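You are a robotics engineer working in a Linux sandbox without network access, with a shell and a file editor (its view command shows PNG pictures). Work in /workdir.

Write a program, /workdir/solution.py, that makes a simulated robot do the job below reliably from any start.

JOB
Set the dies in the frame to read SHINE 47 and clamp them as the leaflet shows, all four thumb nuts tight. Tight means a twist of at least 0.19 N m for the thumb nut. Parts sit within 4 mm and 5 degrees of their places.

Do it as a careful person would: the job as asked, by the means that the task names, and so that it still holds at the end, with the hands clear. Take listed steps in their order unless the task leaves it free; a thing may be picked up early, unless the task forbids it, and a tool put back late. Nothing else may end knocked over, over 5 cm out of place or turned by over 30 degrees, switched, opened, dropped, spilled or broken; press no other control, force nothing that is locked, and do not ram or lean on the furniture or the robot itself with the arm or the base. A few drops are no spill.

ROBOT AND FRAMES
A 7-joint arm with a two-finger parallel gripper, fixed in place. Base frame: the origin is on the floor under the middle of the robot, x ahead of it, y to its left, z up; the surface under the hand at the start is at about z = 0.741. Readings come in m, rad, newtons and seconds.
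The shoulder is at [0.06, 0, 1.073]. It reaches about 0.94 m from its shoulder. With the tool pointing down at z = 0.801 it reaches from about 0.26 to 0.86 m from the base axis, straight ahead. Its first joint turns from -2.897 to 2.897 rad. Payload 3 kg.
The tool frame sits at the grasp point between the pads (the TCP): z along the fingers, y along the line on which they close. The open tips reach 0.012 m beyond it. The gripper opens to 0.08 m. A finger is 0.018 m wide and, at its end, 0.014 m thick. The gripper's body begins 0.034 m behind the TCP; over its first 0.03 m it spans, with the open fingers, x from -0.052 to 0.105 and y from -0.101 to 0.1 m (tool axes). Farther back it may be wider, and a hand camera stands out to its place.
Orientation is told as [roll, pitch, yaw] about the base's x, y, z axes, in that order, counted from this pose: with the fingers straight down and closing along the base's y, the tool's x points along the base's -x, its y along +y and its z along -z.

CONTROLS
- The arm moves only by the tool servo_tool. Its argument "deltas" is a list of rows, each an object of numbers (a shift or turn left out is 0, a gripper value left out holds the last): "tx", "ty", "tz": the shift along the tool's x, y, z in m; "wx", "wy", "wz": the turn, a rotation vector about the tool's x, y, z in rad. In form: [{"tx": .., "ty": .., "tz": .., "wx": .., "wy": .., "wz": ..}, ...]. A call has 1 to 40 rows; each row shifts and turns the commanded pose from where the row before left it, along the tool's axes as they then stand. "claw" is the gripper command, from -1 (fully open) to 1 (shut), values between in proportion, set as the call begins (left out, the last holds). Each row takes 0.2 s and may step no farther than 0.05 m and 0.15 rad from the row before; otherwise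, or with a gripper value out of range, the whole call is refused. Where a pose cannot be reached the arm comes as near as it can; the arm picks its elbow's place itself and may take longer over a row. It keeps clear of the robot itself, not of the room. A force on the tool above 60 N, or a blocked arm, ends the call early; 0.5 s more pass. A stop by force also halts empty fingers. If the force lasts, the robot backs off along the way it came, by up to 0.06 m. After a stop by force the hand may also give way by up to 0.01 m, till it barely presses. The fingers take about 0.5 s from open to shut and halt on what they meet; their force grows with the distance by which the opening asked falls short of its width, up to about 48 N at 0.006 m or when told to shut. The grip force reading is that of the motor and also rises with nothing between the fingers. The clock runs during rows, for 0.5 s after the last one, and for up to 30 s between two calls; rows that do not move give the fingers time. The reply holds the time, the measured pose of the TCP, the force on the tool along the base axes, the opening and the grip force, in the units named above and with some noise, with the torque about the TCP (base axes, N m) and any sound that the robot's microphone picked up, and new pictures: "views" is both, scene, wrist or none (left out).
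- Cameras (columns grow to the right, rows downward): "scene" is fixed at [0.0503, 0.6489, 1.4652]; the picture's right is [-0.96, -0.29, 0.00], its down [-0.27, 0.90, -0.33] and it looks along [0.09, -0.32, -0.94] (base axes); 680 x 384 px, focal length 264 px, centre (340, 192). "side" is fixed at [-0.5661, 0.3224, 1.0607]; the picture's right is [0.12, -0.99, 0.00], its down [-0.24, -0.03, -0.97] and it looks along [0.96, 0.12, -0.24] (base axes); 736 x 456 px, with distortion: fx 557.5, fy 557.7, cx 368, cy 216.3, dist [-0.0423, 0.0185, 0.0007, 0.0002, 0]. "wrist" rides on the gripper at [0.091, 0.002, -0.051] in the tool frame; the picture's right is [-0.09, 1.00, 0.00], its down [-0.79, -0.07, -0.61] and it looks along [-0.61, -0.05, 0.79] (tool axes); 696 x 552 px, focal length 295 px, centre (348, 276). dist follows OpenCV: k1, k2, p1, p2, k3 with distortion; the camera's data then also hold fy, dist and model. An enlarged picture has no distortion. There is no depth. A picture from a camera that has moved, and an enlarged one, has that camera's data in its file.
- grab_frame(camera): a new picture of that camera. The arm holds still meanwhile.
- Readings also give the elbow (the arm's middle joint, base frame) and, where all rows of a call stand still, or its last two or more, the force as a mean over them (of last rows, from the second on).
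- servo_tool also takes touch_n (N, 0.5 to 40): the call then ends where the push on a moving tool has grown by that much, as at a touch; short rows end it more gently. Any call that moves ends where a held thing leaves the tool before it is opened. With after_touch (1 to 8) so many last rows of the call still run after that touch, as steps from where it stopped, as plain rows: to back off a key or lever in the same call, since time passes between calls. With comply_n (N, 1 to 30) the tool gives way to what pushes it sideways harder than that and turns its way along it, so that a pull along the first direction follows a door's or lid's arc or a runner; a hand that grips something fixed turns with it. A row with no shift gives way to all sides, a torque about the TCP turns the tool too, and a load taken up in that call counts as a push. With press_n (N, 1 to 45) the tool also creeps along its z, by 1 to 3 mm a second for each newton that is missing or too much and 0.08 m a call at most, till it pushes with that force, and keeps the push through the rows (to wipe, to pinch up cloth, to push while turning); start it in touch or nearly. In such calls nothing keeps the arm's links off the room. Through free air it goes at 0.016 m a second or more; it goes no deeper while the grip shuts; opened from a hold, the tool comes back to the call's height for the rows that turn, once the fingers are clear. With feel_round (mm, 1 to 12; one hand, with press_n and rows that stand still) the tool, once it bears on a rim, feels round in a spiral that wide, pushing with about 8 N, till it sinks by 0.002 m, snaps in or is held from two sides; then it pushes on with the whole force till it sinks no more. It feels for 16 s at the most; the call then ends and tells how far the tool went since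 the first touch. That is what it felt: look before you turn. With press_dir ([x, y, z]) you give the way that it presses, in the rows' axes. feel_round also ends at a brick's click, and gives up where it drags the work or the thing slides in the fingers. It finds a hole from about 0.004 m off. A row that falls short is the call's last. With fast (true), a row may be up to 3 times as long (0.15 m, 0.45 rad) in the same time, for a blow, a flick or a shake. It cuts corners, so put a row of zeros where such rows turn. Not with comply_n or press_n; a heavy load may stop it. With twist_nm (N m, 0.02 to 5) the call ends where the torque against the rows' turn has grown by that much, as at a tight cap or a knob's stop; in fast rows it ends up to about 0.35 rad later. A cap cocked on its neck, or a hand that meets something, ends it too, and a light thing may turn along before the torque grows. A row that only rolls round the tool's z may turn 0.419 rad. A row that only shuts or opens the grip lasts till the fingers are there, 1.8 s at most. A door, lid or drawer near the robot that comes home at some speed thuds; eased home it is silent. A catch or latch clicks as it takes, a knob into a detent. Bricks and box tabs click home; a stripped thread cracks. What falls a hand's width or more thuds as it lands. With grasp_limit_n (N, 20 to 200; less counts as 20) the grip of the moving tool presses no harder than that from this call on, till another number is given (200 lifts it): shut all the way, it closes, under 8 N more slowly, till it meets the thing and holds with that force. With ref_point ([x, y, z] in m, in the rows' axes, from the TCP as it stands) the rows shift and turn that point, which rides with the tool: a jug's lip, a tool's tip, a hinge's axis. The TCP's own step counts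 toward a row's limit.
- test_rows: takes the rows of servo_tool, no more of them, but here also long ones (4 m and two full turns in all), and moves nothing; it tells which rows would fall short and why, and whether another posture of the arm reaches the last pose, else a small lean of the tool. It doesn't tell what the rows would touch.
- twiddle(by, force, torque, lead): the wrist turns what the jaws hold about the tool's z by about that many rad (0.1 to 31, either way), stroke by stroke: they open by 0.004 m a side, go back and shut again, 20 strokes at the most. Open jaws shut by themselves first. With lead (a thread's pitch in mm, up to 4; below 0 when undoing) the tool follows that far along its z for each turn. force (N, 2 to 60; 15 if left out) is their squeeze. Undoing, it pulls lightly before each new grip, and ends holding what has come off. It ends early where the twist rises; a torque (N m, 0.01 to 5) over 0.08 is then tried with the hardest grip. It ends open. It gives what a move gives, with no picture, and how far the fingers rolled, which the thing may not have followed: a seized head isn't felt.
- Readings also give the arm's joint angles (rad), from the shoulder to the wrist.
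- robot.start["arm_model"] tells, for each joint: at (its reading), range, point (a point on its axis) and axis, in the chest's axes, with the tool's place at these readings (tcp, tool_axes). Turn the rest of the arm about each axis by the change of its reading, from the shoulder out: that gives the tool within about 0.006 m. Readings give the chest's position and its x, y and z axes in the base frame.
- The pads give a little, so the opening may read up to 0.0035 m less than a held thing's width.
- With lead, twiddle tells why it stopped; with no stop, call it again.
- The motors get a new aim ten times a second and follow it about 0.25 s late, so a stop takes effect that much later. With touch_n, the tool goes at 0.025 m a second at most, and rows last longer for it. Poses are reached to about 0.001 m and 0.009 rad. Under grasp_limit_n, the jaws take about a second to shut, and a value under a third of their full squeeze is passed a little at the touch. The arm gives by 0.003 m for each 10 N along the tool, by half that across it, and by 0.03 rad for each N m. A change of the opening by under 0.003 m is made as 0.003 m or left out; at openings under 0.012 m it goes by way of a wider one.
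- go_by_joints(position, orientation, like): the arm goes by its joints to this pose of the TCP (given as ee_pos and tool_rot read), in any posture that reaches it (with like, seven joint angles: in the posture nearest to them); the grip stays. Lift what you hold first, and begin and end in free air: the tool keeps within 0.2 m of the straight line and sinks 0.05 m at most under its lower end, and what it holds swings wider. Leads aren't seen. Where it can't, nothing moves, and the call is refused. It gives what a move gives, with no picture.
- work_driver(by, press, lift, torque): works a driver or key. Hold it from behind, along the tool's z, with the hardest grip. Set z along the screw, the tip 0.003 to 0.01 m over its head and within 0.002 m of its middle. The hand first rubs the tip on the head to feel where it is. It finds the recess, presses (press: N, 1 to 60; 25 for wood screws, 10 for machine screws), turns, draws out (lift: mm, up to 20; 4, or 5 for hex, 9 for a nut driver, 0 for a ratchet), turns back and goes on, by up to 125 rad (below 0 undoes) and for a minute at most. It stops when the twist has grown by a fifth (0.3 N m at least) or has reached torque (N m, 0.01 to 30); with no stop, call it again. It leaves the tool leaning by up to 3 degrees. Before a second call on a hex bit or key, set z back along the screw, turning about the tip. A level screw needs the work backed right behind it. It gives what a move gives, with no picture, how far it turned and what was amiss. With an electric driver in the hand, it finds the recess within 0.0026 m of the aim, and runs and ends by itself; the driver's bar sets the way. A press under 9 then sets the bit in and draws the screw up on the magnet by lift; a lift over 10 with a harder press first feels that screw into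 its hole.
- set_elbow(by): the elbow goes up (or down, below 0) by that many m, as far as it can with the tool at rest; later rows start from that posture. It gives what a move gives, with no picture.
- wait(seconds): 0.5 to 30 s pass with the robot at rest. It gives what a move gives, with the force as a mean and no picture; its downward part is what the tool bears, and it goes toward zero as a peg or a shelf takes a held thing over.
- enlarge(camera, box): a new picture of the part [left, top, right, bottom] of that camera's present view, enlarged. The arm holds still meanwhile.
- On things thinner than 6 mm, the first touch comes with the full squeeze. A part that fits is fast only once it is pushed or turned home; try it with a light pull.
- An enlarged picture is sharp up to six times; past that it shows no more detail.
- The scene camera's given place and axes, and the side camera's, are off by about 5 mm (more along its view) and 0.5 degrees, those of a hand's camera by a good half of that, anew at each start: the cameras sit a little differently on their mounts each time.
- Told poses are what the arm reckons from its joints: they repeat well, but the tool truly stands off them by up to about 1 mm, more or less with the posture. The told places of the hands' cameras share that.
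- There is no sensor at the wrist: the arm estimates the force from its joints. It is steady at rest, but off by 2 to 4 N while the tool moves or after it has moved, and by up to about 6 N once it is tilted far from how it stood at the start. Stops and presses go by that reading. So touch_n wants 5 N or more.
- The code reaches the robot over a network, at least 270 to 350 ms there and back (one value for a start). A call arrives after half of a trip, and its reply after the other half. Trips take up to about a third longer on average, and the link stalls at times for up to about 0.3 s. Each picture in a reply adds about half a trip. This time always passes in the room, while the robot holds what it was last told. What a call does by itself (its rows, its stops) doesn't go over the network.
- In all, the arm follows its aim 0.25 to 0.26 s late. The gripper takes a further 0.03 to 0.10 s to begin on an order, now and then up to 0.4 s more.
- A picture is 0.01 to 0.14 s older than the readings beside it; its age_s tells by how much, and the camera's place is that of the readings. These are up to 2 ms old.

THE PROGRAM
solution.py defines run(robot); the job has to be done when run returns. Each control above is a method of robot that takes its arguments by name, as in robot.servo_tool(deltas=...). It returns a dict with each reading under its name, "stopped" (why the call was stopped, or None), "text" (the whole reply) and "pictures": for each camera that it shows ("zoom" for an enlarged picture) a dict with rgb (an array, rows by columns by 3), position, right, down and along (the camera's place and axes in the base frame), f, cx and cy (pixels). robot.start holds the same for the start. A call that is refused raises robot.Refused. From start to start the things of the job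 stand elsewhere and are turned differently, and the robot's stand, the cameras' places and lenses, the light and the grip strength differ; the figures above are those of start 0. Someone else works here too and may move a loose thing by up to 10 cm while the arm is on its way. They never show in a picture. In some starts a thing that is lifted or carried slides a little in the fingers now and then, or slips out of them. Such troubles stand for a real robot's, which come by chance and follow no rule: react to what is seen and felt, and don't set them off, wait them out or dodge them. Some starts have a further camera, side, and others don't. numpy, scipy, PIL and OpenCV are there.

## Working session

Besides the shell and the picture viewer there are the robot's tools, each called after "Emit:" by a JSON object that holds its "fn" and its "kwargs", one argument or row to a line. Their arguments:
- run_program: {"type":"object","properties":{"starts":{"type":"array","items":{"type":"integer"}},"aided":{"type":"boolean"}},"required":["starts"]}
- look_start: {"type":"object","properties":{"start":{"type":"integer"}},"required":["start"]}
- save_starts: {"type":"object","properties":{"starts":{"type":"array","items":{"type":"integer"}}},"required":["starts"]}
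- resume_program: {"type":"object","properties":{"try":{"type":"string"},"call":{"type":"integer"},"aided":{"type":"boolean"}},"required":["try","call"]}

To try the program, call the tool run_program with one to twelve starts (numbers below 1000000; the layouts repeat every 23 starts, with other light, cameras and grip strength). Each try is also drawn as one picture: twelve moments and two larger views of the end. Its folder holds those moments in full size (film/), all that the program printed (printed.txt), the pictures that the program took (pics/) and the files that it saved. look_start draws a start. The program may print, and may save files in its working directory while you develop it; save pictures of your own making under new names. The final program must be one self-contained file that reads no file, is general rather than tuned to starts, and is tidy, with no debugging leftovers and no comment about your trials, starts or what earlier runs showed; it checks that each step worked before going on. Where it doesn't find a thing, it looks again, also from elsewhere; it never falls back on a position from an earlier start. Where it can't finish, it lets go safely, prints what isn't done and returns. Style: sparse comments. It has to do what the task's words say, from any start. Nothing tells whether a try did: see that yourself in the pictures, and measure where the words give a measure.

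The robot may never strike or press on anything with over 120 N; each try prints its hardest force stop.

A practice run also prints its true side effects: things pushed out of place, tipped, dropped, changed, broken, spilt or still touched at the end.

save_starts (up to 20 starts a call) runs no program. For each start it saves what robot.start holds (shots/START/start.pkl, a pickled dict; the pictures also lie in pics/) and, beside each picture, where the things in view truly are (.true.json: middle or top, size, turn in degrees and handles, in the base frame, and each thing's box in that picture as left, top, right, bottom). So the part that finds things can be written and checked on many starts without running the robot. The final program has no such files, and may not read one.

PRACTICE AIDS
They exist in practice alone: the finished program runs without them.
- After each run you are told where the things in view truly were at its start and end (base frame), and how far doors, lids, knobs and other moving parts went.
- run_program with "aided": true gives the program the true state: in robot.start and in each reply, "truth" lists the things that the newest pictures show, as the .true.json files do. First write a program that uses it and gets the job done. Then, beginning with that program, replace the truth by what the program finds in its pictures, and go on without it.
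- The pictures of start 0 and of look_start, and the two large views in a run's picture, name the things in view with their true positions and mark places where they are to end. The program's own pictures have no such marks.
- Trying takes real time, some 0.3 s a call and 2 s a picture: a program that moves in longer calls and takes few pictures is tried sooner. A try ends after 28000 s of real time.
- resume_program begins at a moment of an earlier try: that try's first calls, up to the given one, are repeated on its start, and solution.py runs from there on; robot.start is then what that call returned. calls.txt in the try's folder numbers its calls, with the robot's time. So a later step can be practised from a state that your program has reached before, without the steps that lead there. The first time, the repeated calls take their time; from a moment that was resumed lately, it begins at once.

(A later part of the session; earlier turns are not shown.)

```bash
cd /workdir && cat src/a_geometry.py
```

```text
"""Sets the dies to read SHINE 47 and clamps them with two bars and four thumb nuts."""
from collections import namedtuple
from contextlib import contextmanager, suppress
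from functools import cache
from itertools import product
from operator import itemgetter

import cv2
import numpy as np
from numpy.linalg import inv, norm
from scipy import ndimage
from scipy.optimize import linprog
from scipy.spatial.transform import Rotation

MM = 0.001
UP = np.array([0.0, 0.0, 1.0])
FINGERS_DOWN = np.diag([-1.0, 1.0, -1.0, 1.0])
SHOULDER = np.array([0.06, 0.0, 1.073])
ROUGH_TABLE_HEIGHT = 0.741
FINGER_TIP = 12 * MM
FULL_OPENING = 80 * MM
TIGHT = 0.20

# The kit's proportions in mm; its true scale is measured on the frame.
POCKET_END, POCKET_FLOOR, RAIL_TOP = 130.5, 8.0, 16.5
STUD_X, STUD_Y, STUD_TOP = 145.0, 43.0, 37.8
DIE_WIDTH, DIE_HEIGHT, SPACER_WIDTH = 34.0, 21.0, 20.0
BAR_HEIGHT, NUT_WIDTH, NUT_HEIGHT, PITCH = 10.0, 26.0, 17.0, 1.2
GX, GY = 9.8, 21.6
HALF_S = [(GX, 15.4), (5, GY), (-5, GY), (-GX, 15.4), (-GX, 7.8), (-4.8, 2.2)]
GLYPHS = {
    "S": [HALF_S + [(-x, -y) for x, y in HALF_S[::-1]]],
    "H": [[(-GX, -GY), (-GX, GY)], [(GX, -GY), (GX, GY)], [(-GX, 0), (GX, 0)]],
    "I": [[(0, -GY), (0, GY)], [(-6.8, GY), (6.8, GY)], [(-6.8, -GY), (6.8, -GY)]],
    "N": [[(-GX, -GY), (-GX, GY), (GX, -GY), (GX, GY)]],
    "E": [[(GX, GY), (-GX, GY), (-GX, -GY), (GX, -GY)], [(-GX, 0), (5.8, 0)]],
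    "F": [[(GX, GY), (-GX, GY), (-GX, -GY)], [(-GX, 0), (5.8, 0)]],
    "4": [[(0.7, GY), (-GX, -9.7), (GX, -9.7)], [(4.9, 2.2), (4.9, -GY)]],
    "7": [[(-GX, 16.2), (-GX, GY), (GX, GY), (-3, -GY)]],
    "1": [[(-7.4, 11.5), (3, GY), (3, -GY)]],
}


class Trouble(Exception):
    """A step did not work."""


# ---------------------------------------------------------------- geometry

def pose(at=(0, 0, 0), turn=(0, 0, 0)):
    out = np.eye(4)
    out[:3, :3] = cv2.Rodrigues(np.array(turn, float))[0]
    out[:3, 3] = at
    return out


def level(at, yaw):
    return pose(at, (0, 0, yaw))


def raised(place, height):
    return pose(UP * height) @ place


def apply(place, points):
    return np.asarray(points) @ place[:3, :3].T + place[:3, 3]


def turn_of(place):
    return Rotation.from_matrix(place[:3, :3]).as_rotvec()


def yaw_of(place):
    return np.arctan2(-place[0, 1], place[1, 1])


def tilt_of(place):
    return np.arccos(np.clip(place[2, 2], -1, 1))


def wrap(angle, period=2 * np.pi):
    return (angle + period / 2) % period - period / 2


def unit(vectors):
    return vectors / np.maximum(norm(vectors, axis=-1, keepdims=True), 1e-12)


def bearing(point):
    return np.arctan2(point[1] - SHOULDER[1], point[0] - SHOULDER[0])


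def box(half_x, half_y, low, high, x=0.0, y=0.0):
    return [(x - half_x, y - half_y, low), (x + half_x, y + half_y, high)]


def skin(boxes, step):
    """Points spread over the faces of boxes."""
    points = []
    for low, high in boxes:
        axes = [np.linspace(a, b, int((b - a) / step) + 2) for a, b in zip(low, high)]
        grid = np.stack(np.meshgrid(*axes), -1).reshape(-1, 3)
        points.append(grid[((grid == low) | (grid == high)).any(1)])
    return np.vstack(points)


def gap(points, boxes):
    """Distance from each point to the nearest box, negative inside one."""
    out = np.maximum(boxes[:, None, 0] - points, points - boxes[:, None, 1])
    return (norm(np.maximum(out, 0), axis=-1) + np.minimum(out.max(-1), 0)).min(0)


def hidden(eye, points, boxes):
    along = (boxes[:, :, None] - eye) / (points - eye + 1e-12)
    enter, leave = along.min(1).max(-1), along.max(1).min(-1)
    return ((enter < leave) & (enter < 1) & (leave > 0)).any(0)


@cache
def hand_boxes(opening):
    """Fingers, body, wrist and (last) camera, in the tool frame."""
    boxes = [box(9.5, thick / 2, -100, end, y=side * (opening / MM + thick) / 2)
             for side in (-1, 1) for thick, end in ((14, 12), (19, 0), (27, -8), (38, -18))]
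    boxes += [box(21, 101, -110, -34), box(16, 35, -150, -43, x=-36),
              box(55, 55, -260, -95), box(45, 16, -130, -46, x=65)]
    return np.array(boxes) * MM


@cache
def hand_points(opening):
    return skin(hand_boxes(opening), 0.03)


# ---------------------------------------------------------------- the kit's shapes

def edge_rows(points, tangents, sign=0, facing=0.0, and_facing=UP):
    """Edge samples. They show where the eye is on the same side of both facings;
    sign tells whether it is brighter (1) or darker (-1) to the right of the tangent."""
    columns = [np.broadcast_to(c, points.shape) for c in (points, tangents, facing, and_facing)]
    return np.hstack(columns + [np.full((len(points), 1), sign)])


def line_edge(start, end, count, sign=0, facing=0.0):
    run = np.subtract(end, start)
    return edge_rows(start + np.outer((np.arange(count) + 0.5) / count, run), unit(run), sign, facing)


def box_edges(corners, count):
    ends = np.array(list(product(*np.transpose(corners))))
    return [line_edge(a, b, count if a[2] == b[2] else 4)
            for a in ends for b in ends if (a <= b).all() and (a < b).sum() == 1]


def compass(count, offset=0.0):
    angles = (np.arange(count) + offset) * 2 * np.pi / count
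    return np.column_stack([np.cos(angles), np.sin(angles), np.zeros(count)])


def ring_edge(radius, centre, count, sign=0):
    return edge_rows(centre + radius * compass(count), np.cross(UP, compass(count)), sign)


def flank_edges(radius, heights):
    return [edge_rows(radius * compass(48) + z * UP, UP, 0, compass(48, 0.5), -compass(48, -0.5))
            for z in heights]


def strokes(glyph):
    return [(np.array([*a, 0.0]), np.array([*b, 0.0]))
            for line in GLYPHS[glyph] for a, b in zip(line, line[1:])]


def stroke_distance(glyph, points):
    return np.min([norm(points - a - np.clip((points - a) @ (b - a) / norm(b - a) ** 2, 0, 1)[..., None]
                        * (b - a), axis=-1) for a, b in strokes(glyph)], axis=0)


def glyph_edges(glyph):
    spine, outward = [], []
    for a, b in strokes(glyph):
        for point in line_edge(a, b, int(norm(b - a) / 1.5))[:, :3]:
            spine += [point, point]
            outward += [np.cross(UP, unit(b - a)), np.cross(UP, unit(a - b))]
    for corner in {corner for line in GLYPHS[glyph] for corner in line}:
        spine += [(*corner, 0.0)] * 16
        outward += list(compass(16))
    outward = np.array(outward)
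    points = spine + 3 * outward
    outer = stroke_distance(glyph, points) > 2.99
    points, outward = points[outer], outward[outer]
    return [edge_rows(points + z * UP, np.cross(UP, outward), 1, side * outward)
            for z, side in ((18, 1), (DIE_HEIGHT, -1))]


Pattern = namedtuple("Pattern", "shape roll cue height turns image variants")


class Shape:
    """A kind of part: solid boxes, edges to match, the ways it can lie at one spot (yaw, and roll about its y),
    and patterns of how it looks from above. The upright ones come first."""

    CELL = 2.0
    LEANS = [*compass(4) * 0.27, (0, -0.56, 0), (0, 0.56, 0)]
    SPINS = np.outer(range(1, 6), UP * np.pi / 6)

    def __init__(self, kind, scale):
        self.kind, self.mm = kind, scale * MM
        self.period = 2 * np.pi if kind in "EF471" else np.pi
        self.rests = np.radians(list(product((0, 180)[:round(self.period / np.pi)], (0, -90, 90, 180))))
        self.tint, self.roughness, self.patterns = np.eye(3), 0, []
        self.holes = np.multiply({"bar": [(0, -STUD_X), (0, STUD_X)], "nut": [(0, 0)]}.get(kind, []), self.mm)
        boxes, edges = getattr(self, "_die" if kind in GLYPHS else "_" + kind)()
        self.boxes = np.array(boxes) * self.mm
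        self.edges = np.vstack(edges)
        self.edges[:, :3] *= self.mm
        self.points = np.vstack([skin(self.boxes, 4 * MM), self.edges[::4, :3]])
        self.middle, self.width = UP * self.points[:, 2].max() / 2, np.ptp(self.points[:, 0]) / self.mm

    def _draw(self, cue, height, turns, half_x, half_y, inside, roll=0.0, variants=()):
        """Adds a pattern; its variants are turns of the part that leave it looking much the same."""
        x, y = np.meshgrid(np.arange(-half_x, half_x + 1, self.CELL), np.arange(-half_y, half_y + 1, self.CELL))
        image = np.float32(np.tanh(inside(x, y) / 1.5))
        self.patterns.append(Pattern(self, roll, cue, height * self.mm, turns, image, variants))

    def _die(self):
        self._draw("grey", 19.5, 24, 16, 30, lambda x, y: stroke_distance(self.kind, np.dstack([x, y, 0 * x])) - 3.4,
                   variants=self.LEANS)
        self._draw("grey", 30, 24, 22, 50, lambda x, y: np.minimum(10 - abs(x), 37 - abs(y)), np.pi / 2)
        self._draw("grey", 21, 24, 26, 50, lambda x, y: np.minimum(17 - abs(x), 40 - abs(y)), np.pi)
        boxes = [box(DIE_WIDTH / 2, 40, 0, 8), box(16.9, 31, 8, 18)]
        return boxes, box_edges(box(DIE_WIDTH / 2, 40, 0.6, 8), 18) + box_edges(boxes[1], 18) + glyph_edges(self.kind)

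    def _spacer(self):
        self.tint = np.array([[2, 0.15], [-1, 0.15], [-1, 0.15]])
        self._draw("red", 11, 24, 22, 60, lambda x, y: np.minimum(12 - abs(x), 40 - abs(y)), variants=self.LEANS)
        boxes = [box(SPACER_WIDTH / 2, 40, 0, 8), box(9.9, 31, 8, 20.8)]
        return boxes, box_edges(box(SPACER_WIDTH / 2, 40, 0.6, 8), 20) + box_edges(boxes[1], 20)

    def _bar(self):
        self.rests, self.tint = np.radians([(0, 0), (0, 90)]), np.array([[-1.5, 0.15], [0, 0.15], [1.5, 0.15]])
        self._draw("blue", 7, 120, 18, 172, lambda x, y: np.minimum(11 - abs(x), 158 - abs(y)))
        self._draw("blue", 15, 120, 14, 172, lambda x, y: np.minimum(6.5 - abs(x), 158 - abs(y)), np.pi / 2)
        boxes = [box(9.8, 157.8, 0, BAR_HEIGHT - 0.2)]
        holes = [ring_edge(4, (0, y, z), 48, sign) for y in (-STUD_X, STUD_X) for z, sign in ((BAR_HEIGHT, 1), (0, -1))]
        return boxes, box_edges(boxes[0], 40) + holes

    def _nut(self):
        self.rests, self.roughness = np.radians([(0, 0), (0, 180), *product(range(0, 360, 30), (39, 55, 90))]), 2.5
        self._draw("brass", NUT_HEIGHT, 1, 18, 18, lambda x, y: 5 - abs(np.hypot(x, y) - 8.3))
        self._draw("yellow", 13, 1, 22, 22, lambda x, y: 12 - np.hypot(x, y), np.pi / 2, self.SPINS)
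        boxes = [box(x, y, 7, NUT_HEIGHT) for x, y in ((12.5, 3.3), (11.2, 6.4), (9.1, 9.1), (6.4, 11.2), (3.3, 12.5))]
        rings = [ring_edge(12.9, z * UP, 48) for z in (7, NUT_HEIGHT)]
        rings += [ring_edge(7, 0 * UP, 32), ring_edge(3.3, NUT_HEIGHT * UP, 24, 1), ring_edge(3.3, 0 * UP, 24, -1)]
        return boxes + [box(5, 5, 0, 7)], rings + flank_edges(13.1, range(8, 17, 2)) + flank_edges(7, (2, 4, 6))

    def _frame(self):
        boxes, edges = [box(178, 55, 0, POCKET_FLOOR)], []
        for s in (-1, 1):
            boxes += [box(160, 7.25, 8, RAIL_TOP, y=s * 47.75), box(14.5, 55, 8, RAIL_TOP, x=s * 145.8)]
            boxes += [box(3, 3, RAIL_TOP, STUD_TOP, s * STUD_X, y) for y in (-STUD_Y, STUD_Y)]
            edges += [line_edge((s * 140, s * 55, RAIL_TOP), (-s * 140, s * 55, RAIL_TOP), 50, -1),
                      line_edge((s * 178, -s * 40, 8), (s * 178, s * 40, 8), 20, -1, (s, 0, 1.5)),
                      line_edge((s * 130.8, s * 36, 15), (s * 130.8, -s * 36, 15), 20, -1, (-s, 0, 0.3))]
        return boxes, edges

    def lying(self, plane, roll=0.0):
        """A part that lies on a plane, with its middle over the plane's origin."""
        rolled = pose(turn=(0, roll, 0)) @ pose(-self.middle)
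        return Part(self, plane @ raised(rolled, -apply(rolled, self.points)[:, 2].min()))


class Part:
    def __init__(self, shape, place, score=1.0):
        self.shape, self.kind, self.place, self.score = shape, shape.kind, place, score
        self.fixed = False

    @property
    def centre(self):
        return apply(self.place, self.shape.middle)

    @property
    def points(self):
        return apply(self.place, self.shape.points)

    @property
    def toppled(self):
        return tilt_of(self.place) > 0.6

    def moved(self, axes, shift, turn=(0, 0, 0), score=1.0):
        """The part shifted, and turned about its middle, in the axes of a pose."""
        shift, turn = axes[:3, :3] @ shift, axes[:3, :3] @ turn
        return Part(self.shape, pose(self.centre + shift, turn) @ pose(-self.centre) @ self.place, score)

    def settled(self):
        """The part as it comes to rest on the face that is nearest to level."""
        ground, top = np.array([*self.centre[:2], self.points[:, 2].min()]), self.place[:3, 2]
        yaw = np.arctan2(top[1], top[0]) if self.kind == "nut" else yaw_of(self.place)
        return max((self.shape.lying(level(ground, yaw), roll) for _, roll in self.shape.rests),
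                   key=lambda part: part.place[:3, 2] @ top)

    def distance(self, other):
        return norm(self.points - other.points, axis=1).max()

    def off_holes(self, points):
        """The points that are not in line with one of the part's holes."""
        for hole in self.shape.holes:
            points = points[norm(apply(inv(self.place), points)[:, :2] - hole, axis=1) > 7 * MM]
        return points

    def overlaps(self, other):
        if self.kind == other.kind == "bar" and abs(wrap(yaw_of(self.place) - yaw_of(other.place), np.pi)) > 0.1:
            return False
        return min(gap(apply(inv(a.place), [b.centre]), a.shape.boxes)[0]
                   for a, b in ((self, other), (other, self))) < 3 * MM
```

```bash
cd /workdir && cat src/d_bench.py src/f_survey.py
```

```text
# ---------------------------------------------------------------- what lies where

class Bench:
    """The frame, the loose parts, and a map of the table round them."""

    CELL, COUNT = 4 * MM, 401
    CLUTTER_HEIGHT = 0.30

    def __init__(self, frame, views):
        self.frame, self.parts, self.snags, frame.fixed = frame, [], [], True
        self.height, self.mm = frame.place[2, 3], frame.shape.mm
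        self.shapes = {kind: Shape(kind, self.mm / MM) for kind in (*GLYPHS, "spacer", "bar", "nut")}
        self.bare = self._bare_table(views)
        self._map_clutter()

    def at(self, x, y, z, yaw=0.0):
        """A pose given in the kit's mm on the frame."""
        return self.frame.place @ level(np.multiply((x, y, z), self.mm), yaw)

    def cells(self, points):
        index = np.rint(apply(inv(self.frame.place), points)[..., :2] / self.CELL).astype(int) + self.COUNT // 2
        index = np.clip(index, 0, self.COUNT - 1)
        return index[..., 1], index[..., 0]

    def spots(self, mask):
        rows, columns = (np.argwhere(mask) - self.COUNT // 2).T * self.CELL
        return apply(self.frame.place, np.column_stack([columns, rows, 0 * rows]))

    def loose(self, kind):
        return [part for part in self.parts if part.kind == kind and not part.fixed]

    def fixed_points(self):
        return np.vstack([part.points for part in [self.frame, *self.parts] if part.fixed])

    def solid_points(self, *ignored):
        return np.vstack([part.points for part in [self.frame, *self.parts] if part not in ignored])

    def _depth(self, mask):
        return (ndimage.distance_transform_edt(mask) - ndimage.distance_transform_edt(~mask)) * self.CELL

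    def _relief(self, points, width):
        heights = np.zeros((self.COUNT, self.COUNT))
        np.maximum.at(heights, self.cells(points), points[:, 2] - self.height)
        return cv2.dilate(heights, disc(width))

    def _bare_table(self, views):
        """Grows the even, dark surface outward from the frame, picture by picture."""
        bare = np.zeros((self.COUNT, self.COUNT), bool)
        ring, ground = abs(self._depth(self._relief(self.frame.points, 3) == 0) - 0.03) < 0.02, self.spots(~bare)
        for view in sorted(views, key=lambda v: norm(v.camera[:3, 3] - self.frame.centre)):
            top, _ = view.from_above(np.log(view.rgb + 12), self.frame.place, self.CELL, self.COUNT)
            rough = np.max([ndimage.gaussian_gradient_magnitude(colour, 1) for colour in cv2.split(top)], axis=0)
            shown = view.shows(apply(inv(view.camera), ground)).reshape(bare.shape)
            labels = ndimage.label(ndimage.binary_opening(shown & (rough < 0.06), disc(3)))[0]
            seeds = (bare | ring) & (labels > 0)
            for label in np.flatnonzero(np.bincount(labels[seeds]) > 60):
                if abs(np.median(top[labels == label], axis=0) - np.median(top[seeds], axis=0)).max() < 0.4:
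                    bare |= labels == label
        return bare

    def _map_clutter(self):
        """What is neither table nor a known part counts as tall, except on the robot's own side."""
        self.bare |= self._relief(self.solid_points(), 5) > 0
        free = cv2.morphologyEx(cv2.dilate(np.uint8(self.bare), disc(3)), cv2.MORPH_CLOSE, disc(13))
        front = np.int32(np.argwhere(free[:self.COUNT // 2])[:, ::-1])
        self.inland = self._depth(cv2.fillConvexPoly(free, cv2.convexHull(front), 1) > 0)
        robot = np.column_stack(self.cells(SHOULDER + 0.4 * compass(16)))[:, ::-1]
        cv2.fillConvexPoly(free, cv2.convexHull(np.int32(np.vstack([front, front - (0, 40), robot]))), 1)
        broad = cv2.dilate(cv2.morphologyEx(1 - free, cv2.MORPH_OPEN, np.ones((41, 41))), disc(15)) > 0
        self.off_leaflet, self.off_clutter = self._depth((free > 0) | ~broad), self._depth((free > 0) | broad)

    def room(self, points):
        """How far the points keep from clutter and from the leaflet, which leans back."""
        heights = points[:, 2] - self.height
        low = heights < self.CLUTTER_HEIGHT
        here = self.cells(points[low])
        ahead = self.cells(points[low] - 0.45 * np.outer(heights[low], self.frame.place[:3, 1]))
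        leaflet = np.maximum(self.off_leaflet[here], self.off_leaflet[ahead])
        return np.minimum(leaflet, self.off_clutter[here] - 0.015).min(initial=1.0)

    def clearance(self, place, boxes, obstacles):
        """The gap from boxes at a pose to the obstacle points."""
        local = apply(inv(place), obstacles)
        local = local[((local > boxes.min((0, 1)) - 0.02) & (local < boxes.max((0, 1)) + 0.02)).all(1)]
        return gap(local, boxes).min(initial=0.02)

    def route(self, start, goal, opening, held):
        """Poses that lead over the parts and round the clutter."""
        body = hand_points(opening)
        if held:
            body = np.vstack([body, held.points])
        relief = self._relief(self.solid_points(), 9) + self.height + 8 * MM

        def turned_as(tool, at):
            return pose(at - tool[:3, 3]) @ tool

        hub = self.at(0, -50, 0)[:3, 3]
        detours = ([], [turned_as(start, goal[:3, 3])], [turned_as(goal, start[:3, 3])],
                   [turned_as(start, hub), turned_as(goal, hub)])
        wanted = min(0.01, self.room(apply(start, body)), self.room(apply(goal, body))) - 5 * MM
        for floor, detour in product((0, self.height + self.CLUTTER_HEIGHT + 0.04), detours):
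            corners = [start, *detour, goal]
            for tool in through(corners, 0.012):
                swept = apply(tool, body)
                floor = max(floor, tool[2, 3] + (relief[self.cells(swept)] - swept[:, 2]).max())
            corners = [drawn_in(raised(corner, max(0, floor - corner[2, 3]))) for corner in corners]
            way = through(corners, 0.012)
            if all(reachable(tool, 2 * MM) and self.room(apply(tool, body)) > wanted for tool in way):
                break
        return through([start, *corners, goal], 0.025 if held else 0.04)

    def support(self, part, obstacles):
        """The plane on which a part would come to rest, as a pose under its middle."""
        axes = level((*part.centre[:2], self.height), yaw_of(part.place))
        half = abs(apply(inv(axes), part.points)).max(0)[:2] - 3 * MM
        under = apply(inv(axes), part.off_holes(obstacles))
        under = np.vstack([under[(abs(under[:, :2]) < half).all(1)], np.sign(compass(4, 0.5)) * (*half, 0)])
        slope_x, slope_y, height = linprog(UP, under * (-1, -1, 0) - UP, -under[:, 2], bounds=(-0.45, 0.45)).x
        return axes @ pose(height * UP, np.arctan([slope_y, -slope_x, 0]))

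    def fitted(self, part, view, shift, reaches=CLOSE):
        """The part fitted to a picture. It lies level on some face, unless it rests or leans on another."""
        def laid_on(plane):
            guesses = [part.shape.lying(plane @ level(0 * UP, yaw), roll) for yaw, roll in rests]
            guesses.sort(key=lambda guess: round(-guess.place[:3, 2] @ part.place[:3, 2], 6))
            return best_of(refine(guess, view, plane, shift, (0, 0, 0.1), reaches) for guess in guesses)

        def unless_sunk(seen):
            floor = self.support(seen, np.vstack([other.points for other in others if other.fixed]))[2, 3]
            if seen.centre[2] < floor or seen.points[:, 2].min() < self.height - 4 * MM:
                seen.score = 0.0
            return seen

        others = [other for other in (self.frame, *self.parts)
                  if other is not part and (other.fixed or not other.overlaps(part))]
        view.screens = [other for other in others if other.fixed or norm(other.centre - part.centre) < 0.12]
        obstacles = np.vstack([other.points for other in others])
        axes = level((*part.centre[:2], max(self.height, part.points[:, 2].min())), yaw_of(part.place))
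        for ledge in self.height + np.array([0, POCKET_FLOOR, RAIL_TOP]) * self.mm:
            if abs(axes[2, 3] - ledge) < 3.5 * MM:
                axes[2, 3] = ledge
        rests = part.shape.rests
        if not part.toppled and (reaches == WIDE or part.kind in GLYPHS):
            rests = [(yaw, roll) for yaw, roll in rests if not roll]
        usual = laid_on(axes)
        extent = abs(apply(inv(axes), part.points)).max(0) + (5 * MM, 5 * MM, 0.1)
        if self.clearance(axes, np.array([[-extent, extent]]), obstacles) > 0:
            return usual
        plane = self.support(part, obstacles)
        if abs(plane[2, 3] - axes[2, 3]) > 3 * MM:
            rivals = [laid_on(plane), unless_sunk(usual)]
            free = axes[2, 3] == self.height and self.clearance(usual.place, usual.shape.boxes, obstacles) > -2.5 * MM
            usual = best_of(rivals[::-1] if free else rivals)
        turn = (0.05, 0.01, 0.05) if part.kind == "bar" else (0.12, 0.3 if part.toppled else 0.12, 0.05)
        guesses = [part, *(usual.moved(axes, 3 * MM * UP, way * turn) for way in compass(4))]
        leaning = best_of(refine(guess, view, axes, (3, 3, 4), turn, reaches) for guess in guesses)
        return likelier(usual, unless_sunk(leaning), 3.5 * MM)

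    def update(self, view, centre, radius, wanted=None):
        """Brings the list of parts up to date with a picture. A wanted kind is also sought tipped or toppled."""
        for part in list(self.parts):
            if not part.fixed and norm((part.centre - centre)[:2]) < radius - 0.04 and view.shows_all(part):
                score = refine(part, view, part.place, (0.2, 0.2, 0.2), reaches=(2,)).score
                if score < 0.65:
                    self.parts.remove(part)
                elif part.kind == wanted:
                    part.score = min(part.score, score)
        table = pose((*centre[:2], self.height))
        for kinds in (["bar"], ["nut"], GLYPHS, ["spacer"]):
            for part in self._detect(view, [self.shapes[kind].patterns[0] for kind in kinds], table, radius):
                if part.kind == wanted or part.score > 0.82 or part.place[2, 3] < self.height + 2 * MM:
                    self._admit(part)
        for pattern in self.shapes[wanted].patterns if wanted else ():
            if wanted == "bar" or all(part.score < 0.82 for part in self.loose(wanted)):
                for part in self._detect(view, [pattern], table, radius, thorough=True):
                    self._admit(part)
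        self._map_clutter()

    def _detect(self, view, patterns, table, radius, thorough=False):
        """New parts that show one of the patterns, be they on the table or higher up in the line of sight."""
        def in_sight(part, height):
            return part.moved(table, ray / ray[2] * (self.height + height - part.points[:, 2].min()))

        least = 0.74 if len(patterns) > 1 else 0.52 if thorough and not patterns[0].roll else 0.65
        dies = {*GLYPHS, "spacer"} if thorough else set()
        may_be_stacked = thorough and patterns[0] is self.shapes["bar"].patterns[0]
        for hit in match_patterns(view, patterns, table, radius, least):
            if self.inland[self.cells(hit.centre)] < -0.045 or not (view.shows_all(hit) and view.colour_suits(hit)):
                continue
            face = level((*hit.centre[:2], self.height + patterns[0].height), yaw_of(hit.place))
            ray = view.camera[:3, 3] - face[:3, 3]
            lifted = [in_sight(hit, height * MM) for height in (9, 18, 29)]
            known = [old for old in self.parts if old.kind == hit.kind
                     and (old.fixed or old.score > 0.82 and not may_be_stacked)]
            known += [old for old in self.parts if old.kind != hit.kind and {old.kind, hit.kind} <= dies]
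            if any(old.overlaps(part) for old, part in product(known, [hit, *lifted])):
                continue
            itself = [old for old in self.loose(hit.kind) if old.overlaps(hit) and not may_be_stacked]
            guesses, obstacles = [hit], self.solid_points(*itself)
            rails = obstacles[obstacles[:, 2] < self.height + (RAIL_TOP + 1) * self.mm]
            for plane in [self.support(part, obstacles) for part in lifted] + [self.support(lifted[1], rails)]:
                if plane[2, 3] > self.height + 3 * MM:
                    near = [guess for guess in match_patterns(view, patterns, plane, 0.025, least)
                            if norm(guess.centre - plane[:3, 3]) < 0.045]
                    guesses += [guess for guess in near[:1]
                                if all(norm(guess.centre - other.centre) > 2 * MM for other in guesses)]
            guesses.sort(key=lambda guess: -guess.score)
            for turn in patterns[0].variants if thorough else ():
                guesses.append(in_sight(Part(hit.shape, face @ pose(turn=turn) @ inv(face) @ hit.place), 0))
            part = best_of(self.fitted(guess, view, (5, 5, 0.5), WIDE) for guess in guesses)
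            if part.score > (0.5 if part.kind == "spacer" else 0.66):
                yield Part(part.shape, part.place, (hit.score + part.score) / 2)

    def _admit(self, part):
        """Lists a part in place of less likely ones at its spot. Of a die's face the newest reading counts."""
        def gives_way(old):
            if old.fixed or part.toppled and not old.toppled:
                return False
            return old.score < part.score or not part.toppled and {old.kind, part.kind} <= set(GLYPHS)

        rivals = [old for old in self.parts if old.overlaps(part)]
        if all(map(gives_way, rivals)):
            self.parts = [old for old in self.parts if old not in rivals] + [part]


# ---------------------------------------------------------------- first look round

# Over the frame: x, y and height in m, yaw and pitch in degrees.
CALIBRATION_POSES = (
    (-0.2, 0, 0.22, 0, 0), (-0.14, 0, 0.075, 0, 0), (0, 0, 0.075, 0, 0), (0.1, 0, 0.075, 0, 0),
    (0.1, 0, 0.14, 0, 25), (0.13, -0.02, 0.09, 45, 0), (0.13, 0, 0.075, 90, 0), (0, 0, 0.22, 90, 0),
    (0, -0.1, 0.14, 90, -20), (0, 0.03, 0.16, 90, 20), (-0.13, 0, 0.075, 90, 0), (-0.13, -0.02, 0.09, 135, 0),
    (-0.1, 0, 0.14, 180, 25), (-0.1, 0, 0.075, 180, 0), (0, 0, 0.075, 180, 0), (0.14, 0, 0.075, 180, 0),
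    (0.2, 0, 0.22, 180, 0))


def sweep(arm, radius):
    """Looks down from high up, from the hand's own bearing outward, till the frame's surroundings are seen."""
    bearings = list(bearing(arm.tool[:3, 3]) + 0.42 * np.arange(-7, 8))
    middle, frame, sights = bearings[7] - 0.1, None, []
    arm.rise(max(0, ROUGH_TABLE_HEIGHT + 0.38 - arm.tool[2, 3]))
    while bearings := sorted((b for b in bearings if abs(b) < 2.5), key=lambda b: abs(b - middle)):
        heading = bearings.pop(0)
        if frame and abs(heading - middle) > 1.1:
            break
        ground = level((*SHOULDER[:2], ROUGH_TABLE_HEIGHT), heading)
        arm.follow(between(arm.tool, ground @ upright_tool((radius, 0, 0.38), 0, 0.26)))
        view, centre = arm.look(), apply(ground, (radius + 0.07, 0, 0))
        sights.append((view, centre))
        for place, scale in frame_candidates(view, centre):
            found, _ = fit_frame([view], place, scale, (14, 10, 7, 5, 3))
            found.score -= abs(np.log(found.shape.mm / MM)) ** 2 * 8
            if found.score > (frame.score if frame else 0.85) and norm((found.centre - SHOULDER)[:2]) < 0.82:
                frame, middle = found, bearing(found.centre)
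    return frame, sights


def calibrate(arm, frame, far_views):
    """Looks at the frame from many sides. Gives the frame and the error in the camera's mounting."""
    frame, _ = fit_frame(far_views, frame.place, frame.shape.mm / MM, (10, 7, 5, 3), free_mount=True)
    views = []
    for *at, yaw, pitch in CALIBRATION_POSES:
        tool = frame.place @ upright_tool(at, *np.radians([yaw, pitch]))
        if reachable(tool):
            arm.follow(between(arm.tool, tool))
            views.append(arm.look())
    reaches = (10, 7, 5, 3, 2, 1.5, 1, 0.7, 0.7)
    return fit_frame(views + far_views, frame.place, frame.shape.mm / MM, reaches, free_mount=True)


def survey(arm):
    """Finds the frame, calibrates the wrist camera on it, and maps the table."""
    for radius in (0.51, 0.58, 0.44):
        frame, sights = sweep(arm, radius)
        views = [view for view, _ in sights]
        if frame:
            frame, correction = calibrate(arm, frame, views)
            if frame.score > 0.75:
                break
    else:
        raise Trouble("the frame is not to be found")
    arm.correction, arm.mount = correction, arm.mount @ correction
    for view in views:
        view.camera = view.camera @ correction
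    bench = Bench(frame, views)
    for view, centre in sights:
        bench.update(view, centre, 0.36)
    return bench
```

```bash
cd /workdir && cat src/g_job.py
```

```text
# ---------------------------------------------------------------- handling

class Handler:
    """Finds, takes and puts down loose parts."""

    def __init__(self, arm, bench):
        self.arm, self.bench, self.grips, self.tried = arm, bench, 0, []

    def travel(self, goal, opening=None):
        arm = self.arm
        if arm.contorted and not arm.held:
            ground = level((*SHOULDER[:2], self.bench.height), bearing(arm.tool[:3, 3]))
            aloft = ground @ upright_tool((0.5, 0, 0.42), 0)
            arm.follow(self.bench.route(arm.tool, aloft, arm.opening, None))
            if arm.error(aloft)[0] < 0.08:
                arm.straighten(aloft[:3, 3])
        arm.follow(self.bench.route(arm.tool, goal, opening or arm.opening, arm.held), opening)
        if arm.error(goal)[0] > 0.012:
            raise Trouble("the hand fell short of its pose")

    def descend(self, goal, opening=None):
        """Brings the empty fingers down to a pose, gently on the last stretch."""
        if self.arm.error(goal)[0] > 0.06:
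            self.travel(raised(goal, 0.035), opening)
        if self.arm.error(goal)[0] > 0.01:
            self.arm.settle(raised(goal, 0.02))
        if not self.arm.ease(goal):
            raise Trouble("the fingers met something on their way down")

    @contextmanager
    def trying(self, tool):
        """Marks a pose of the hand as one to avoid if trouble comes of it."""
        try:
            yield
        except Trouble:
            self.bench.snags.append(tool)
            raise

    def view_from(self, point, distance=0.27):
        """A tool pose from which the camera looks steeply down on a point."""
        options = []
        for turn, pitch in product((0, -0.5, 0.5, 1.0, 1.6, 2.9), (0.4, 0.25, 0.1, -0.05)):
            camera = upright_tool((0, 0, 0), bearing(point) + turn, pitch) @ self.arm.mount
            tool = drawn_in(pose(point - apply(camera, (0, -0.1 * distance, distance))) @ camera @ inv(self.arm.mount))
            sight = (tool @ self.arm.mount)[:3, 3] - point
            crowding = max(0, 0.02 - self.bench.room(apply(tool, hand_points(FULL_OPENING))))
            options.append((abs(turn) + 25 * norm(sight[:2]) + 200 * crowding + 100 * (not reachable(tool)), tool))
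        return min(options, key=itemgetter(0))[1]

    def scan(self, point, kind):
        with suppress(Trouble):
            self.travel(self.view_from(point, 0.34 if kind == "bar" else 0.27), FULL_OPENING)
        self.bench.update(self.arm.look(), point, 0.24, kind)

    def measure(self, part, shift=(2, 2, 0.3)):
        """A close look at a part that is in view."""
        view = self.arm.zoom(part.points)
        seen = self.bench.fitted(part, view, shift)
        if seen.score < 0.8:
            seen = best_of([seen, self.bench.fitted(part, view, shift, WIDE + CLOSE)])
        part.score = min(part.score, seen.score)
        if seen.score < (0.42 if seen.toppled else 0.6):
            raise Trouble(f"the {part.kind} is not where it was expected")
        part.place = seen.place
        return part

    def search_spots(self):
        grid = np.zeros_like(self.bench.bare)
        grid[::50, ::50] = True
        spots = self.bench.spots(grid & (self.bench.inland > -0.03))
        return sorted((spot for spot in spots if norm((spot - SHOULDER)[:2]) < 0.95),
                      key=lambda spot: norm(spot - self.arm.tool[:3, 3]))

    def locate(self, kind, target):
        """Looks for a loose part where one was last seen, and then all over the table."""
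        def in_view(part):
            return norm(part.centre - looked_at) < 0.04

        def off_frame(part):
            return apply(inv(bench.frame.place), part.centre)[1]

        def effort(part):
            if norm(part.centre - target[:3, 3]) < 0.04:
                return -np.inf
            grasp = plan_grasp(bench, part, target, bench.solid_points(part))
            tries = sum(norm(part.centre - spot) < 5 * MM for spot in self.tried)
            beyond = kind == "bar" and any(abs(off_frame(bar)) < abs(off_frame(part)) for bar in bench.loose(kind))
            return (min(30, grasp.cost) + 8 * tries + 7 * beyond - 60 * min(part.score, 0.8) - 12 * in_view(part)
                    - 3 * part.centre[2] / MM)

        bench, spots, looked_at = self.bench, self.search_spots(), np.inf
        for _ in range(len(spots) + 10):
            part = min(bench.loose(kind), key=effort, default=None)
            if part and in_view(part):
                try:
                    return self.measure(part)
                except Trouble:
                    bench.parts.remove(part)
            elif part or spots:
                looked_at = part.centre if part else spots.pop(0)
                self.scan(looked_at, kind)
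        raise Trouble(f"the {kind} is not to be found")

    def seize(self, part, grasp):
        arm, bench = self.arm, self.bench
        lookout, along = raised(part.place @ grasp.skew @ grasp.hold, 0.04), 2
        if part.kind == "bar":
            # A bar's lengthwise place shows well only from over one of its ends.
            over_end = lookout @ pose((0.085, 0, 0))
            free = grasp.final and awkwardness(bench, over_end, grasp.opening, bench.solid_points()) < 5
            lookout, along = (over_end, 2) if free else (lookout, 0)
        self.travel(lookout, grasp.opening)
        expected = part.place
        if norm(turn_of(inv(expected) @ self.measure(part, (2, along, 0.3)).place)) > 0.3:
            raise Trouble(f"the {part.kind} lies otherwise than it seemed")
        self.descend(part.place @ grasp.skew @ grasp.hold)
        arm.grip(0)
        self.grips += 1
        if abs(arm.opening - grasp.width) > 4 * MM:
            raise Trouble(f"the grip missed the {part.kind}")
        bench.parts.remove(part)
        off = inv(arm.tool) @ part.place @ grasp.skew - inv(grasp.hold)
        arm.held = Part(part.shape, pose(off[:3, 3] * (1, 0, 1)) @ inv(grasp.hold))

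    def let_go(self, rise=0.04, spread=9 * MM):
        held, self.arm.held = self.arm.held, None
        if held:
            held = Part(held.shape, self.arm.tool @ held.place)
            self.bench.parts.append(held)
        if held or self.arm.squeezing:
            self.arm.grip(self.arm.opening + spread)
        if rise:
            self.arm.rise(rise)
        return held

    def set_down(self, target):
        """Leaves the held part where it can be taken properly.
        A bar held far off its middle droops, so it is dragged there if the way is free."""
        arm, bench = self.arm, self.bench
        lever, height = abs(arm.held.centre[0]), apply(arm.tool, arm.held.points)[:, 2].min() - bench.height
        for dragging in (True, False) if lever > 0.07 and height < 3 * MM else (False,):
            if (goal := plan_set_down(bench, arm.held, arm.tool, arm.opening, target, dragging)) is not None:
                break
        if goal is None:
            arm.ease(raised(arm.tool, -height))
        elif dragging:
            arm.ease(raised(goal, 0.5 * MM), touch=15)
        else:
            if lever > 0.07:
                arm.ease(raised(arm.tool, 0.06), touch=20)
            self.travel(raised(goal, 0.06 if lever > 0.07 else 0.015))
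            arm.ease(goal)
        if arm.held.kind == "bar" and tilt_of(arm.tool @ arm.held.place) > 1:
            self.tip_over()
        self.let_go()

    def tip_over(self):
        """Leans the held bar, which stands on its edge, away from the frame, and nudges it on till it lies flat."""
        arm, bench = self.arm, self.bench
        tool, middle = arm.tool, apply(arm.tool, arm.held.centre)
        away = tool[:3, 1] * np.sign(tool[:3, 1] @ (middle - bench.frame.centre))
        edge = np.array([*middle[:2], bench.height]) + BAR_HEIGHT / 2 * bench.mm * away
        arc = [pose(edge, angle * np.cross(UP, away)) @ pose(-edge) @ tool for angle in np.linspace(0, 0.45, 12)]
        arm.follow(arc, touch_n=15)
        self.let_go(rise=0, spread=4.5 * MM)
        arm.ease(pose(10 * MM * away) @ arm.tool)
        arm.grip(0.03)

    def check_hold(self):
        """Measures the held part in the fingers; tells how far it has moved there."""
        held, tool = self.arm.held, self.arm.tool
        part = Part(held.shape, tool @ held.place)
        view = self.arm.zoom(part.points)
        slide, tip = {"bar": (0, 0.03), "nut": (0, 0.12)}.get(part.kind, (3, 0.12))
        sunk = best_of(refine(part.moved(tool, drop * MM * UP), view, tool, (0, 0.3, 2)) for drop in (0, 3, 6))
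        tipped = best_of(refine(guess.moved(tool, 0 * UP, (0, way * tip, 0)), view, tool, (slide, 0.3, 2), (0, tip, 0))
                         for guess in (sunk, part) for way in (0, -1, 1, -2, 2))
        seen = likelier(sunk, tipped, 2 * MM)
        if seen.score < 0.38:
            raise Trouble(f"the {part.kind} does not show in the fingers as it should")
        if seen is tipped or (seen.centre - part.centre) @ tool[:3, 2] > 0:
            self.arm.held = Part(held.shape, inv(tool) @ seen.place)
        return self.arm.held.distance(held)

    def push(self, part, target):
        start, end = plan_push(self.bench, part, target)
        self.arm.grip(0)
        with self.trying(start):
            self.descend(start)
        self.arm.ease(end, touch=15)
        part.place = pose(self.arm.tool[:3, 3] - start[:3, 3]) @ part.place
        self.arm.rise(0.04)

    def pull(self, part):
        start, end = (raised(tool, 8 * MM) for tool in plan_pull(part))
        self.arm.grip(0)
        self.descend(start)
        self.arm.follow([start] * 8 + between(start, end, 3 * MM), press_n=12, press_dir=(-start[2, :3]).tolist())
        part.place = end @ inv(start) @ part.place
        self.arm.rise(0.04)

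    def fetch(self, part, target):
        """Takes the part so that it can go to its target, or else moves it to where it can be so taken."""
        self.tried.append(part.centre)
        grasp = plan_grasp(self.bench, part, target, self.bench.solid_points(part))
        if grasp.hold is None:
            if norm(part.centre - SHOULDER) > 0.92:
                self.pull(part)
            else:
                self.push(part, target)
            return False
        # A nut that misses its stud may roll away, so it goes there only from the table, where its height is sure.
        if part.kind == "nut" and (tilt_of(part.place) > 0.02 or abs(part.place[2, 3] - self.bench.height) > MM):
            grasp = grasp._replace(final=False)
        with self.trying(tool := part.place @ grasp.skew @ grasp.hold):
            self.seize(part, grasp)
        if not grasp.final:
            self.bench.snags.append(tool)
            self.set_down(target)
        return grasp.final

    def lower(self, target, height):
        """Carries the held part over its target and lowers it there, trying a little aside where it catches."""
        def turning(tool):
            swing = abs(wrap(yaw_of(tool) - yaw_of(arm.tool)))
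            return abs(lean_and_twist(tool)[1]) + (2.5 * swing if kind == "bar" else 0)

        arm, kind = self.arm, self.arm.held.kind
        tool = min(filter(reachable, tools_for(target, arm.held.shape, arm.held.place)), key=turning, default=None)
        if tool is None:
            raise Trouble(f"the {kind} is held the wrong way round")
        target = tool @ arm.held.place
        for nudge in (0 * UP, 0 * UP, *1.3 * MM * compass(4)):
            self.travel(raised(tool, height + 0.008))
            self.check_hold()
            tool = target @ pose(nudge) @ inv(arm.held.place)
            if self.bench.clearance(tool, hand_boxes(arm.opening), self.bench.fixed_points()) < -MM:
                raise Trouble(f"the {kind} has slid too far in the fingers")
            arm.settle(raised(tool, height))
            # A bar that catches at one end tips in the fingers without being felt.
            if arm.ease(tool) and (kind != "bar" or self.check_hold() < 4 * MM):
                return
        raise Trouble(f"the {kind} caught on its way down")


# ---------------------------------------------------------------- the job

class Job(Handler):
    ATTEMPTS = 12

    @staticmethod
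    def sits(part, target, slack):
        """Whether a part is on its target, within slack (mm) along the target's axes."""
        off = inv(target) @ part.place
        turn = max(tilt_of(off), 0 if part.kind == "nut" else abs(wrap(yaw_of(off), part.shape.period)))
        return (abs(off[:3, 3]) / MM < slack).all() and turn < {"bar": 0.016, "nut": 0.15}.get(part.kind, 0.05)

    def recover(self, target):
        if self.arm.held:
            self.arm.grip(0)
        if self.arm.held and self.arm.opening > 5 * MM:
            self.set_down(target)
        else:
            self.let_go()

    def persist(self, name, target, attempt):
        """Repeats an attempt till it tells of success, freeing the hand after any trouble."""
        troubled = False
        for _ in range(self.ATTEMPTS):
            try:
                if troubled:
                    self.recover(target)
                troubled = False
                if attempt():
                    return
            except (Trouble, self.arm.robot.Refused) as trouble:
                print(f"{name}: {trouble}; trying again")
                troubled = True
        raise Trouble(f"no success with the {name}")

    def install(self, kind, target, slack, put):
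        """Finds and puts in a part till it is seen to sit on its target. A nut's seat also has to be felt."""
        def attempt():
            part = self.locate(kind, target)
            if kind == "nut" or not self.sits(part, target, slack):
                part = put(part)
            if part:
                part.fixed = self.sits(part, target, slack)
            return part and part.fixed

        self.persist(kind, target, attempt)

    def middle_of_gap(self, x):
        """The middle of the free stretch of the pocket about x."""
        taken = np.array([-POCKET_END, POCKET_END])
        for part in self.bench.parts:
            if part.fixed:
                taken = np.append(taken, apply(inv(self.bench.frame.place), part.points)[:, 0] / self.bench.mm)
        return (taken[taken < x].max() + taken[taken > x].min()) / 2

    def set_die(self, kind, x, press):
        """Lowers a die into the pocket beside its place and slides it there, pressing a little beyond."""
        def place(at):
            return self.bench.at(at, 0, POCKET_FLOOR + 0.4)

        def put(part):
            inside = self.sits(part, place(x), (8, 2, 2))
            if not self.fetch(part, place(x)):
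                return None
            if not inside:
                self.lower(place(np.clip(self.middle_of_gap(x), x - 5, x + 5)), 0.024)
            off = inv(place(x + press)) @ self.arm.tool @ self.arm.held.place
            self.arm.ease(pose(-off[0, 3] * place(x)[:3, 0]) @ self.arm.aim(), touch=15)
            return self.measure(self.let_go())

        for die in self.bench.parts:
            die.fixed &= die.kind != kind
        if kind == "spacer":
            x = self.middle_of_gap(x)
        self.install(kind, place(x), (1.5 if press else 2, 2, 2), put)

    def check_row(self):
        """Looks over the whole row, and sets again whatever is not in its place."""
        def attempt():
            self.travel(self.view_from(bench.frame.centre), FULL_OPENING)
            view, amiss = self.arm.zoom(bench.frame.points), dict(ROW)
            for part in bench.parts:
                if part.fixed and (seen := bench.fitted(part, view, (2, 2, 0.3))).score > 0.58:
                    if self.sits(seen, bench.at(ROW[part.kind][0], 0, POCKET_FLOOR), (3, 3, 3)):
                        del amiss[part.kind]
            grips = self.grips
            for kind, place in amiss.items():
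                self.set_die(kind, *place)
            return grips == self.grips

        bench = self.bench
        self.persist("row", bench.frame.place, attempt)

    def lay_bar(self, y):
        # The inner finger has to stay over the dies, so the bar slides down the last of the studs by itself.
        seat, on_studs = (self.bench.at(0, y, z, np.pi / 2) for z in (RAIL_TOP, POCKET_FLOOR + DIE_HEIGHT - 1))

        def put(part):
            if not self.fetch(part, on_studs):
                return None
            self.lower(on_studs, 0.016)
            bar = self.let_go(rise=0.08)
            bar.place = raised(bar.place, seat[2, 3] - bar.place[2, 3])
            return self.measure(bar, (2, 0.5, 0.3))

        self.install("bar", seat, (3, 4, 3), put)

    def turn_nut(self, place, angle):
        tips = place[:3, 3] + 8 * self.bench.mm * UP
        tool = upright_tool(tips, bearing(tips) + np.pi / 4) @ pose((0, 0, -FINGER_TIP))
        self.descend(tool, NUT_WIDTH * self.bench.mm + 0.012)
        return self.arm.twiddle(angle)

    def fit_nut(self, x, y):
        seat, on_thread = self.bench.at(x, y, RAIL_TOP + BAR_HEIGHT), self.bench.at(x, y, STUD_TOP - 5)

        def put(nut):
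            if self.sits(nut, on_thread, (4, 4, 9)):
                nut.place = on_thread
            elif self.fetch(nut, on_thread):
                self.lower(on_thread, 0.01)
                nut = self.let_go(rise=0)
            else:
                return None
            turned, tight = 0, False
            while turned < 55 and not tight:
                angle, tight = self.turn_nut(nut.place, 14)
                nut.place = raised(nut.place, max(seat[2, 3] - nut.place[2, 3], -angle / (2 * np.pi) * PITCH * MM))
                turned += max(angle, 5)
            self.arm.rise(0.04)
            return self.measure(nut, (0.5, 0.5, 3))

        self.install("nut", seat, (3, 3, 1.5), put)

    def tighten(self):
        """Goes round the nuts till each is felt to be tight, and gives each a firm stroke more."""
        def attempt():
            for stud in list(loose):
                _, tight = self.turn_nut(self.bench.at(*stud, RAIL_TOP + BAR_HEIGHT), 3)
                self.arm.wring(0.55)
                self.arm.rise(0.03)
                if tight:
                    loose.remove(stud)
            return not loose

        loose = list(STUDS.values())
        self.persist("nuts", self.bench.frame.place, attempt)

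    def withdraw(self):
        if self.arm.held:
            self.recover(self.bench.frame.place)
        self.let_go()
        self.travel(self.view_from(self.bench.frame.centre, 0.3))


# Each die's place along the pocket and the way it is pressed there. The slack is gathered about the spacer.
ROW = {kind: (-POCKET_END + (i + 0.5) * DIE_WIDTH, -0.9) for i, kind in enumerate("SHINE")}
ROW |= {kind: (POCKET_END - (i + 0.5) * DIE_WIDTH, 0.9) for i, kind in enumerate("74")}
ROW["spacer"] = ((ROW["E"][0] + ROW["4"][0]) / 2, 0)
STUDS = {"back left": (-STUD_X, STUD_Y), "back right": (STUD_X, STUD_Y),
         "front right": (STUD_X, -STUD_Y), "front left": (-STUD_X, -STUD_Y)}
STEPS = [*((f"setting {kind}", Job.set_die, kind, *ROW[kind]) for kind in "SHINE"),
         ("setting 4", Job.set_die, "4", ROW["4"][0] - 3.5, 0),
         ("setting 7", Job.set_die, "7", *ROW["7"]),
         ("closing up 47", Job.set_die, "4", *ROW["4"]),
         ("setting the spacer", Job.set_die, "spacer", *ROW["spacer"]),
         ("checking the row", Job.check_row),
         ("laying the back bar", Job.lay_bar, STUD_Y),
         ("laying the front bar", Job.lay_bar, -STUD_Y),
         *((f"fitting the {name} nut", Job.fit_nut, *stud) for name, stud in STUDS.items()),
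         ("tightening the nuts", Job.tighten)]


def run(robot):
    arm, job, steps = Arm(robot), None, list(STEPS)
    try:
        job = Job(arm, survey(arm))
        while steps:
            name, action, *arguments = steps[0]
            action(job, *arguments)
            print("Done:", name)
            steps.pop(0)
    except Exception as trouble:
        print(f"Stopped: {trouble}. Not done:", ", ".join(step[0] for step in steps))
    for _ in range(3 if job else 0):
        try:
            job.withdraw()
            break
        except (Trouble, robot.Refused) as trouble:
            print(f"Withdrawing: {trouble}")
```

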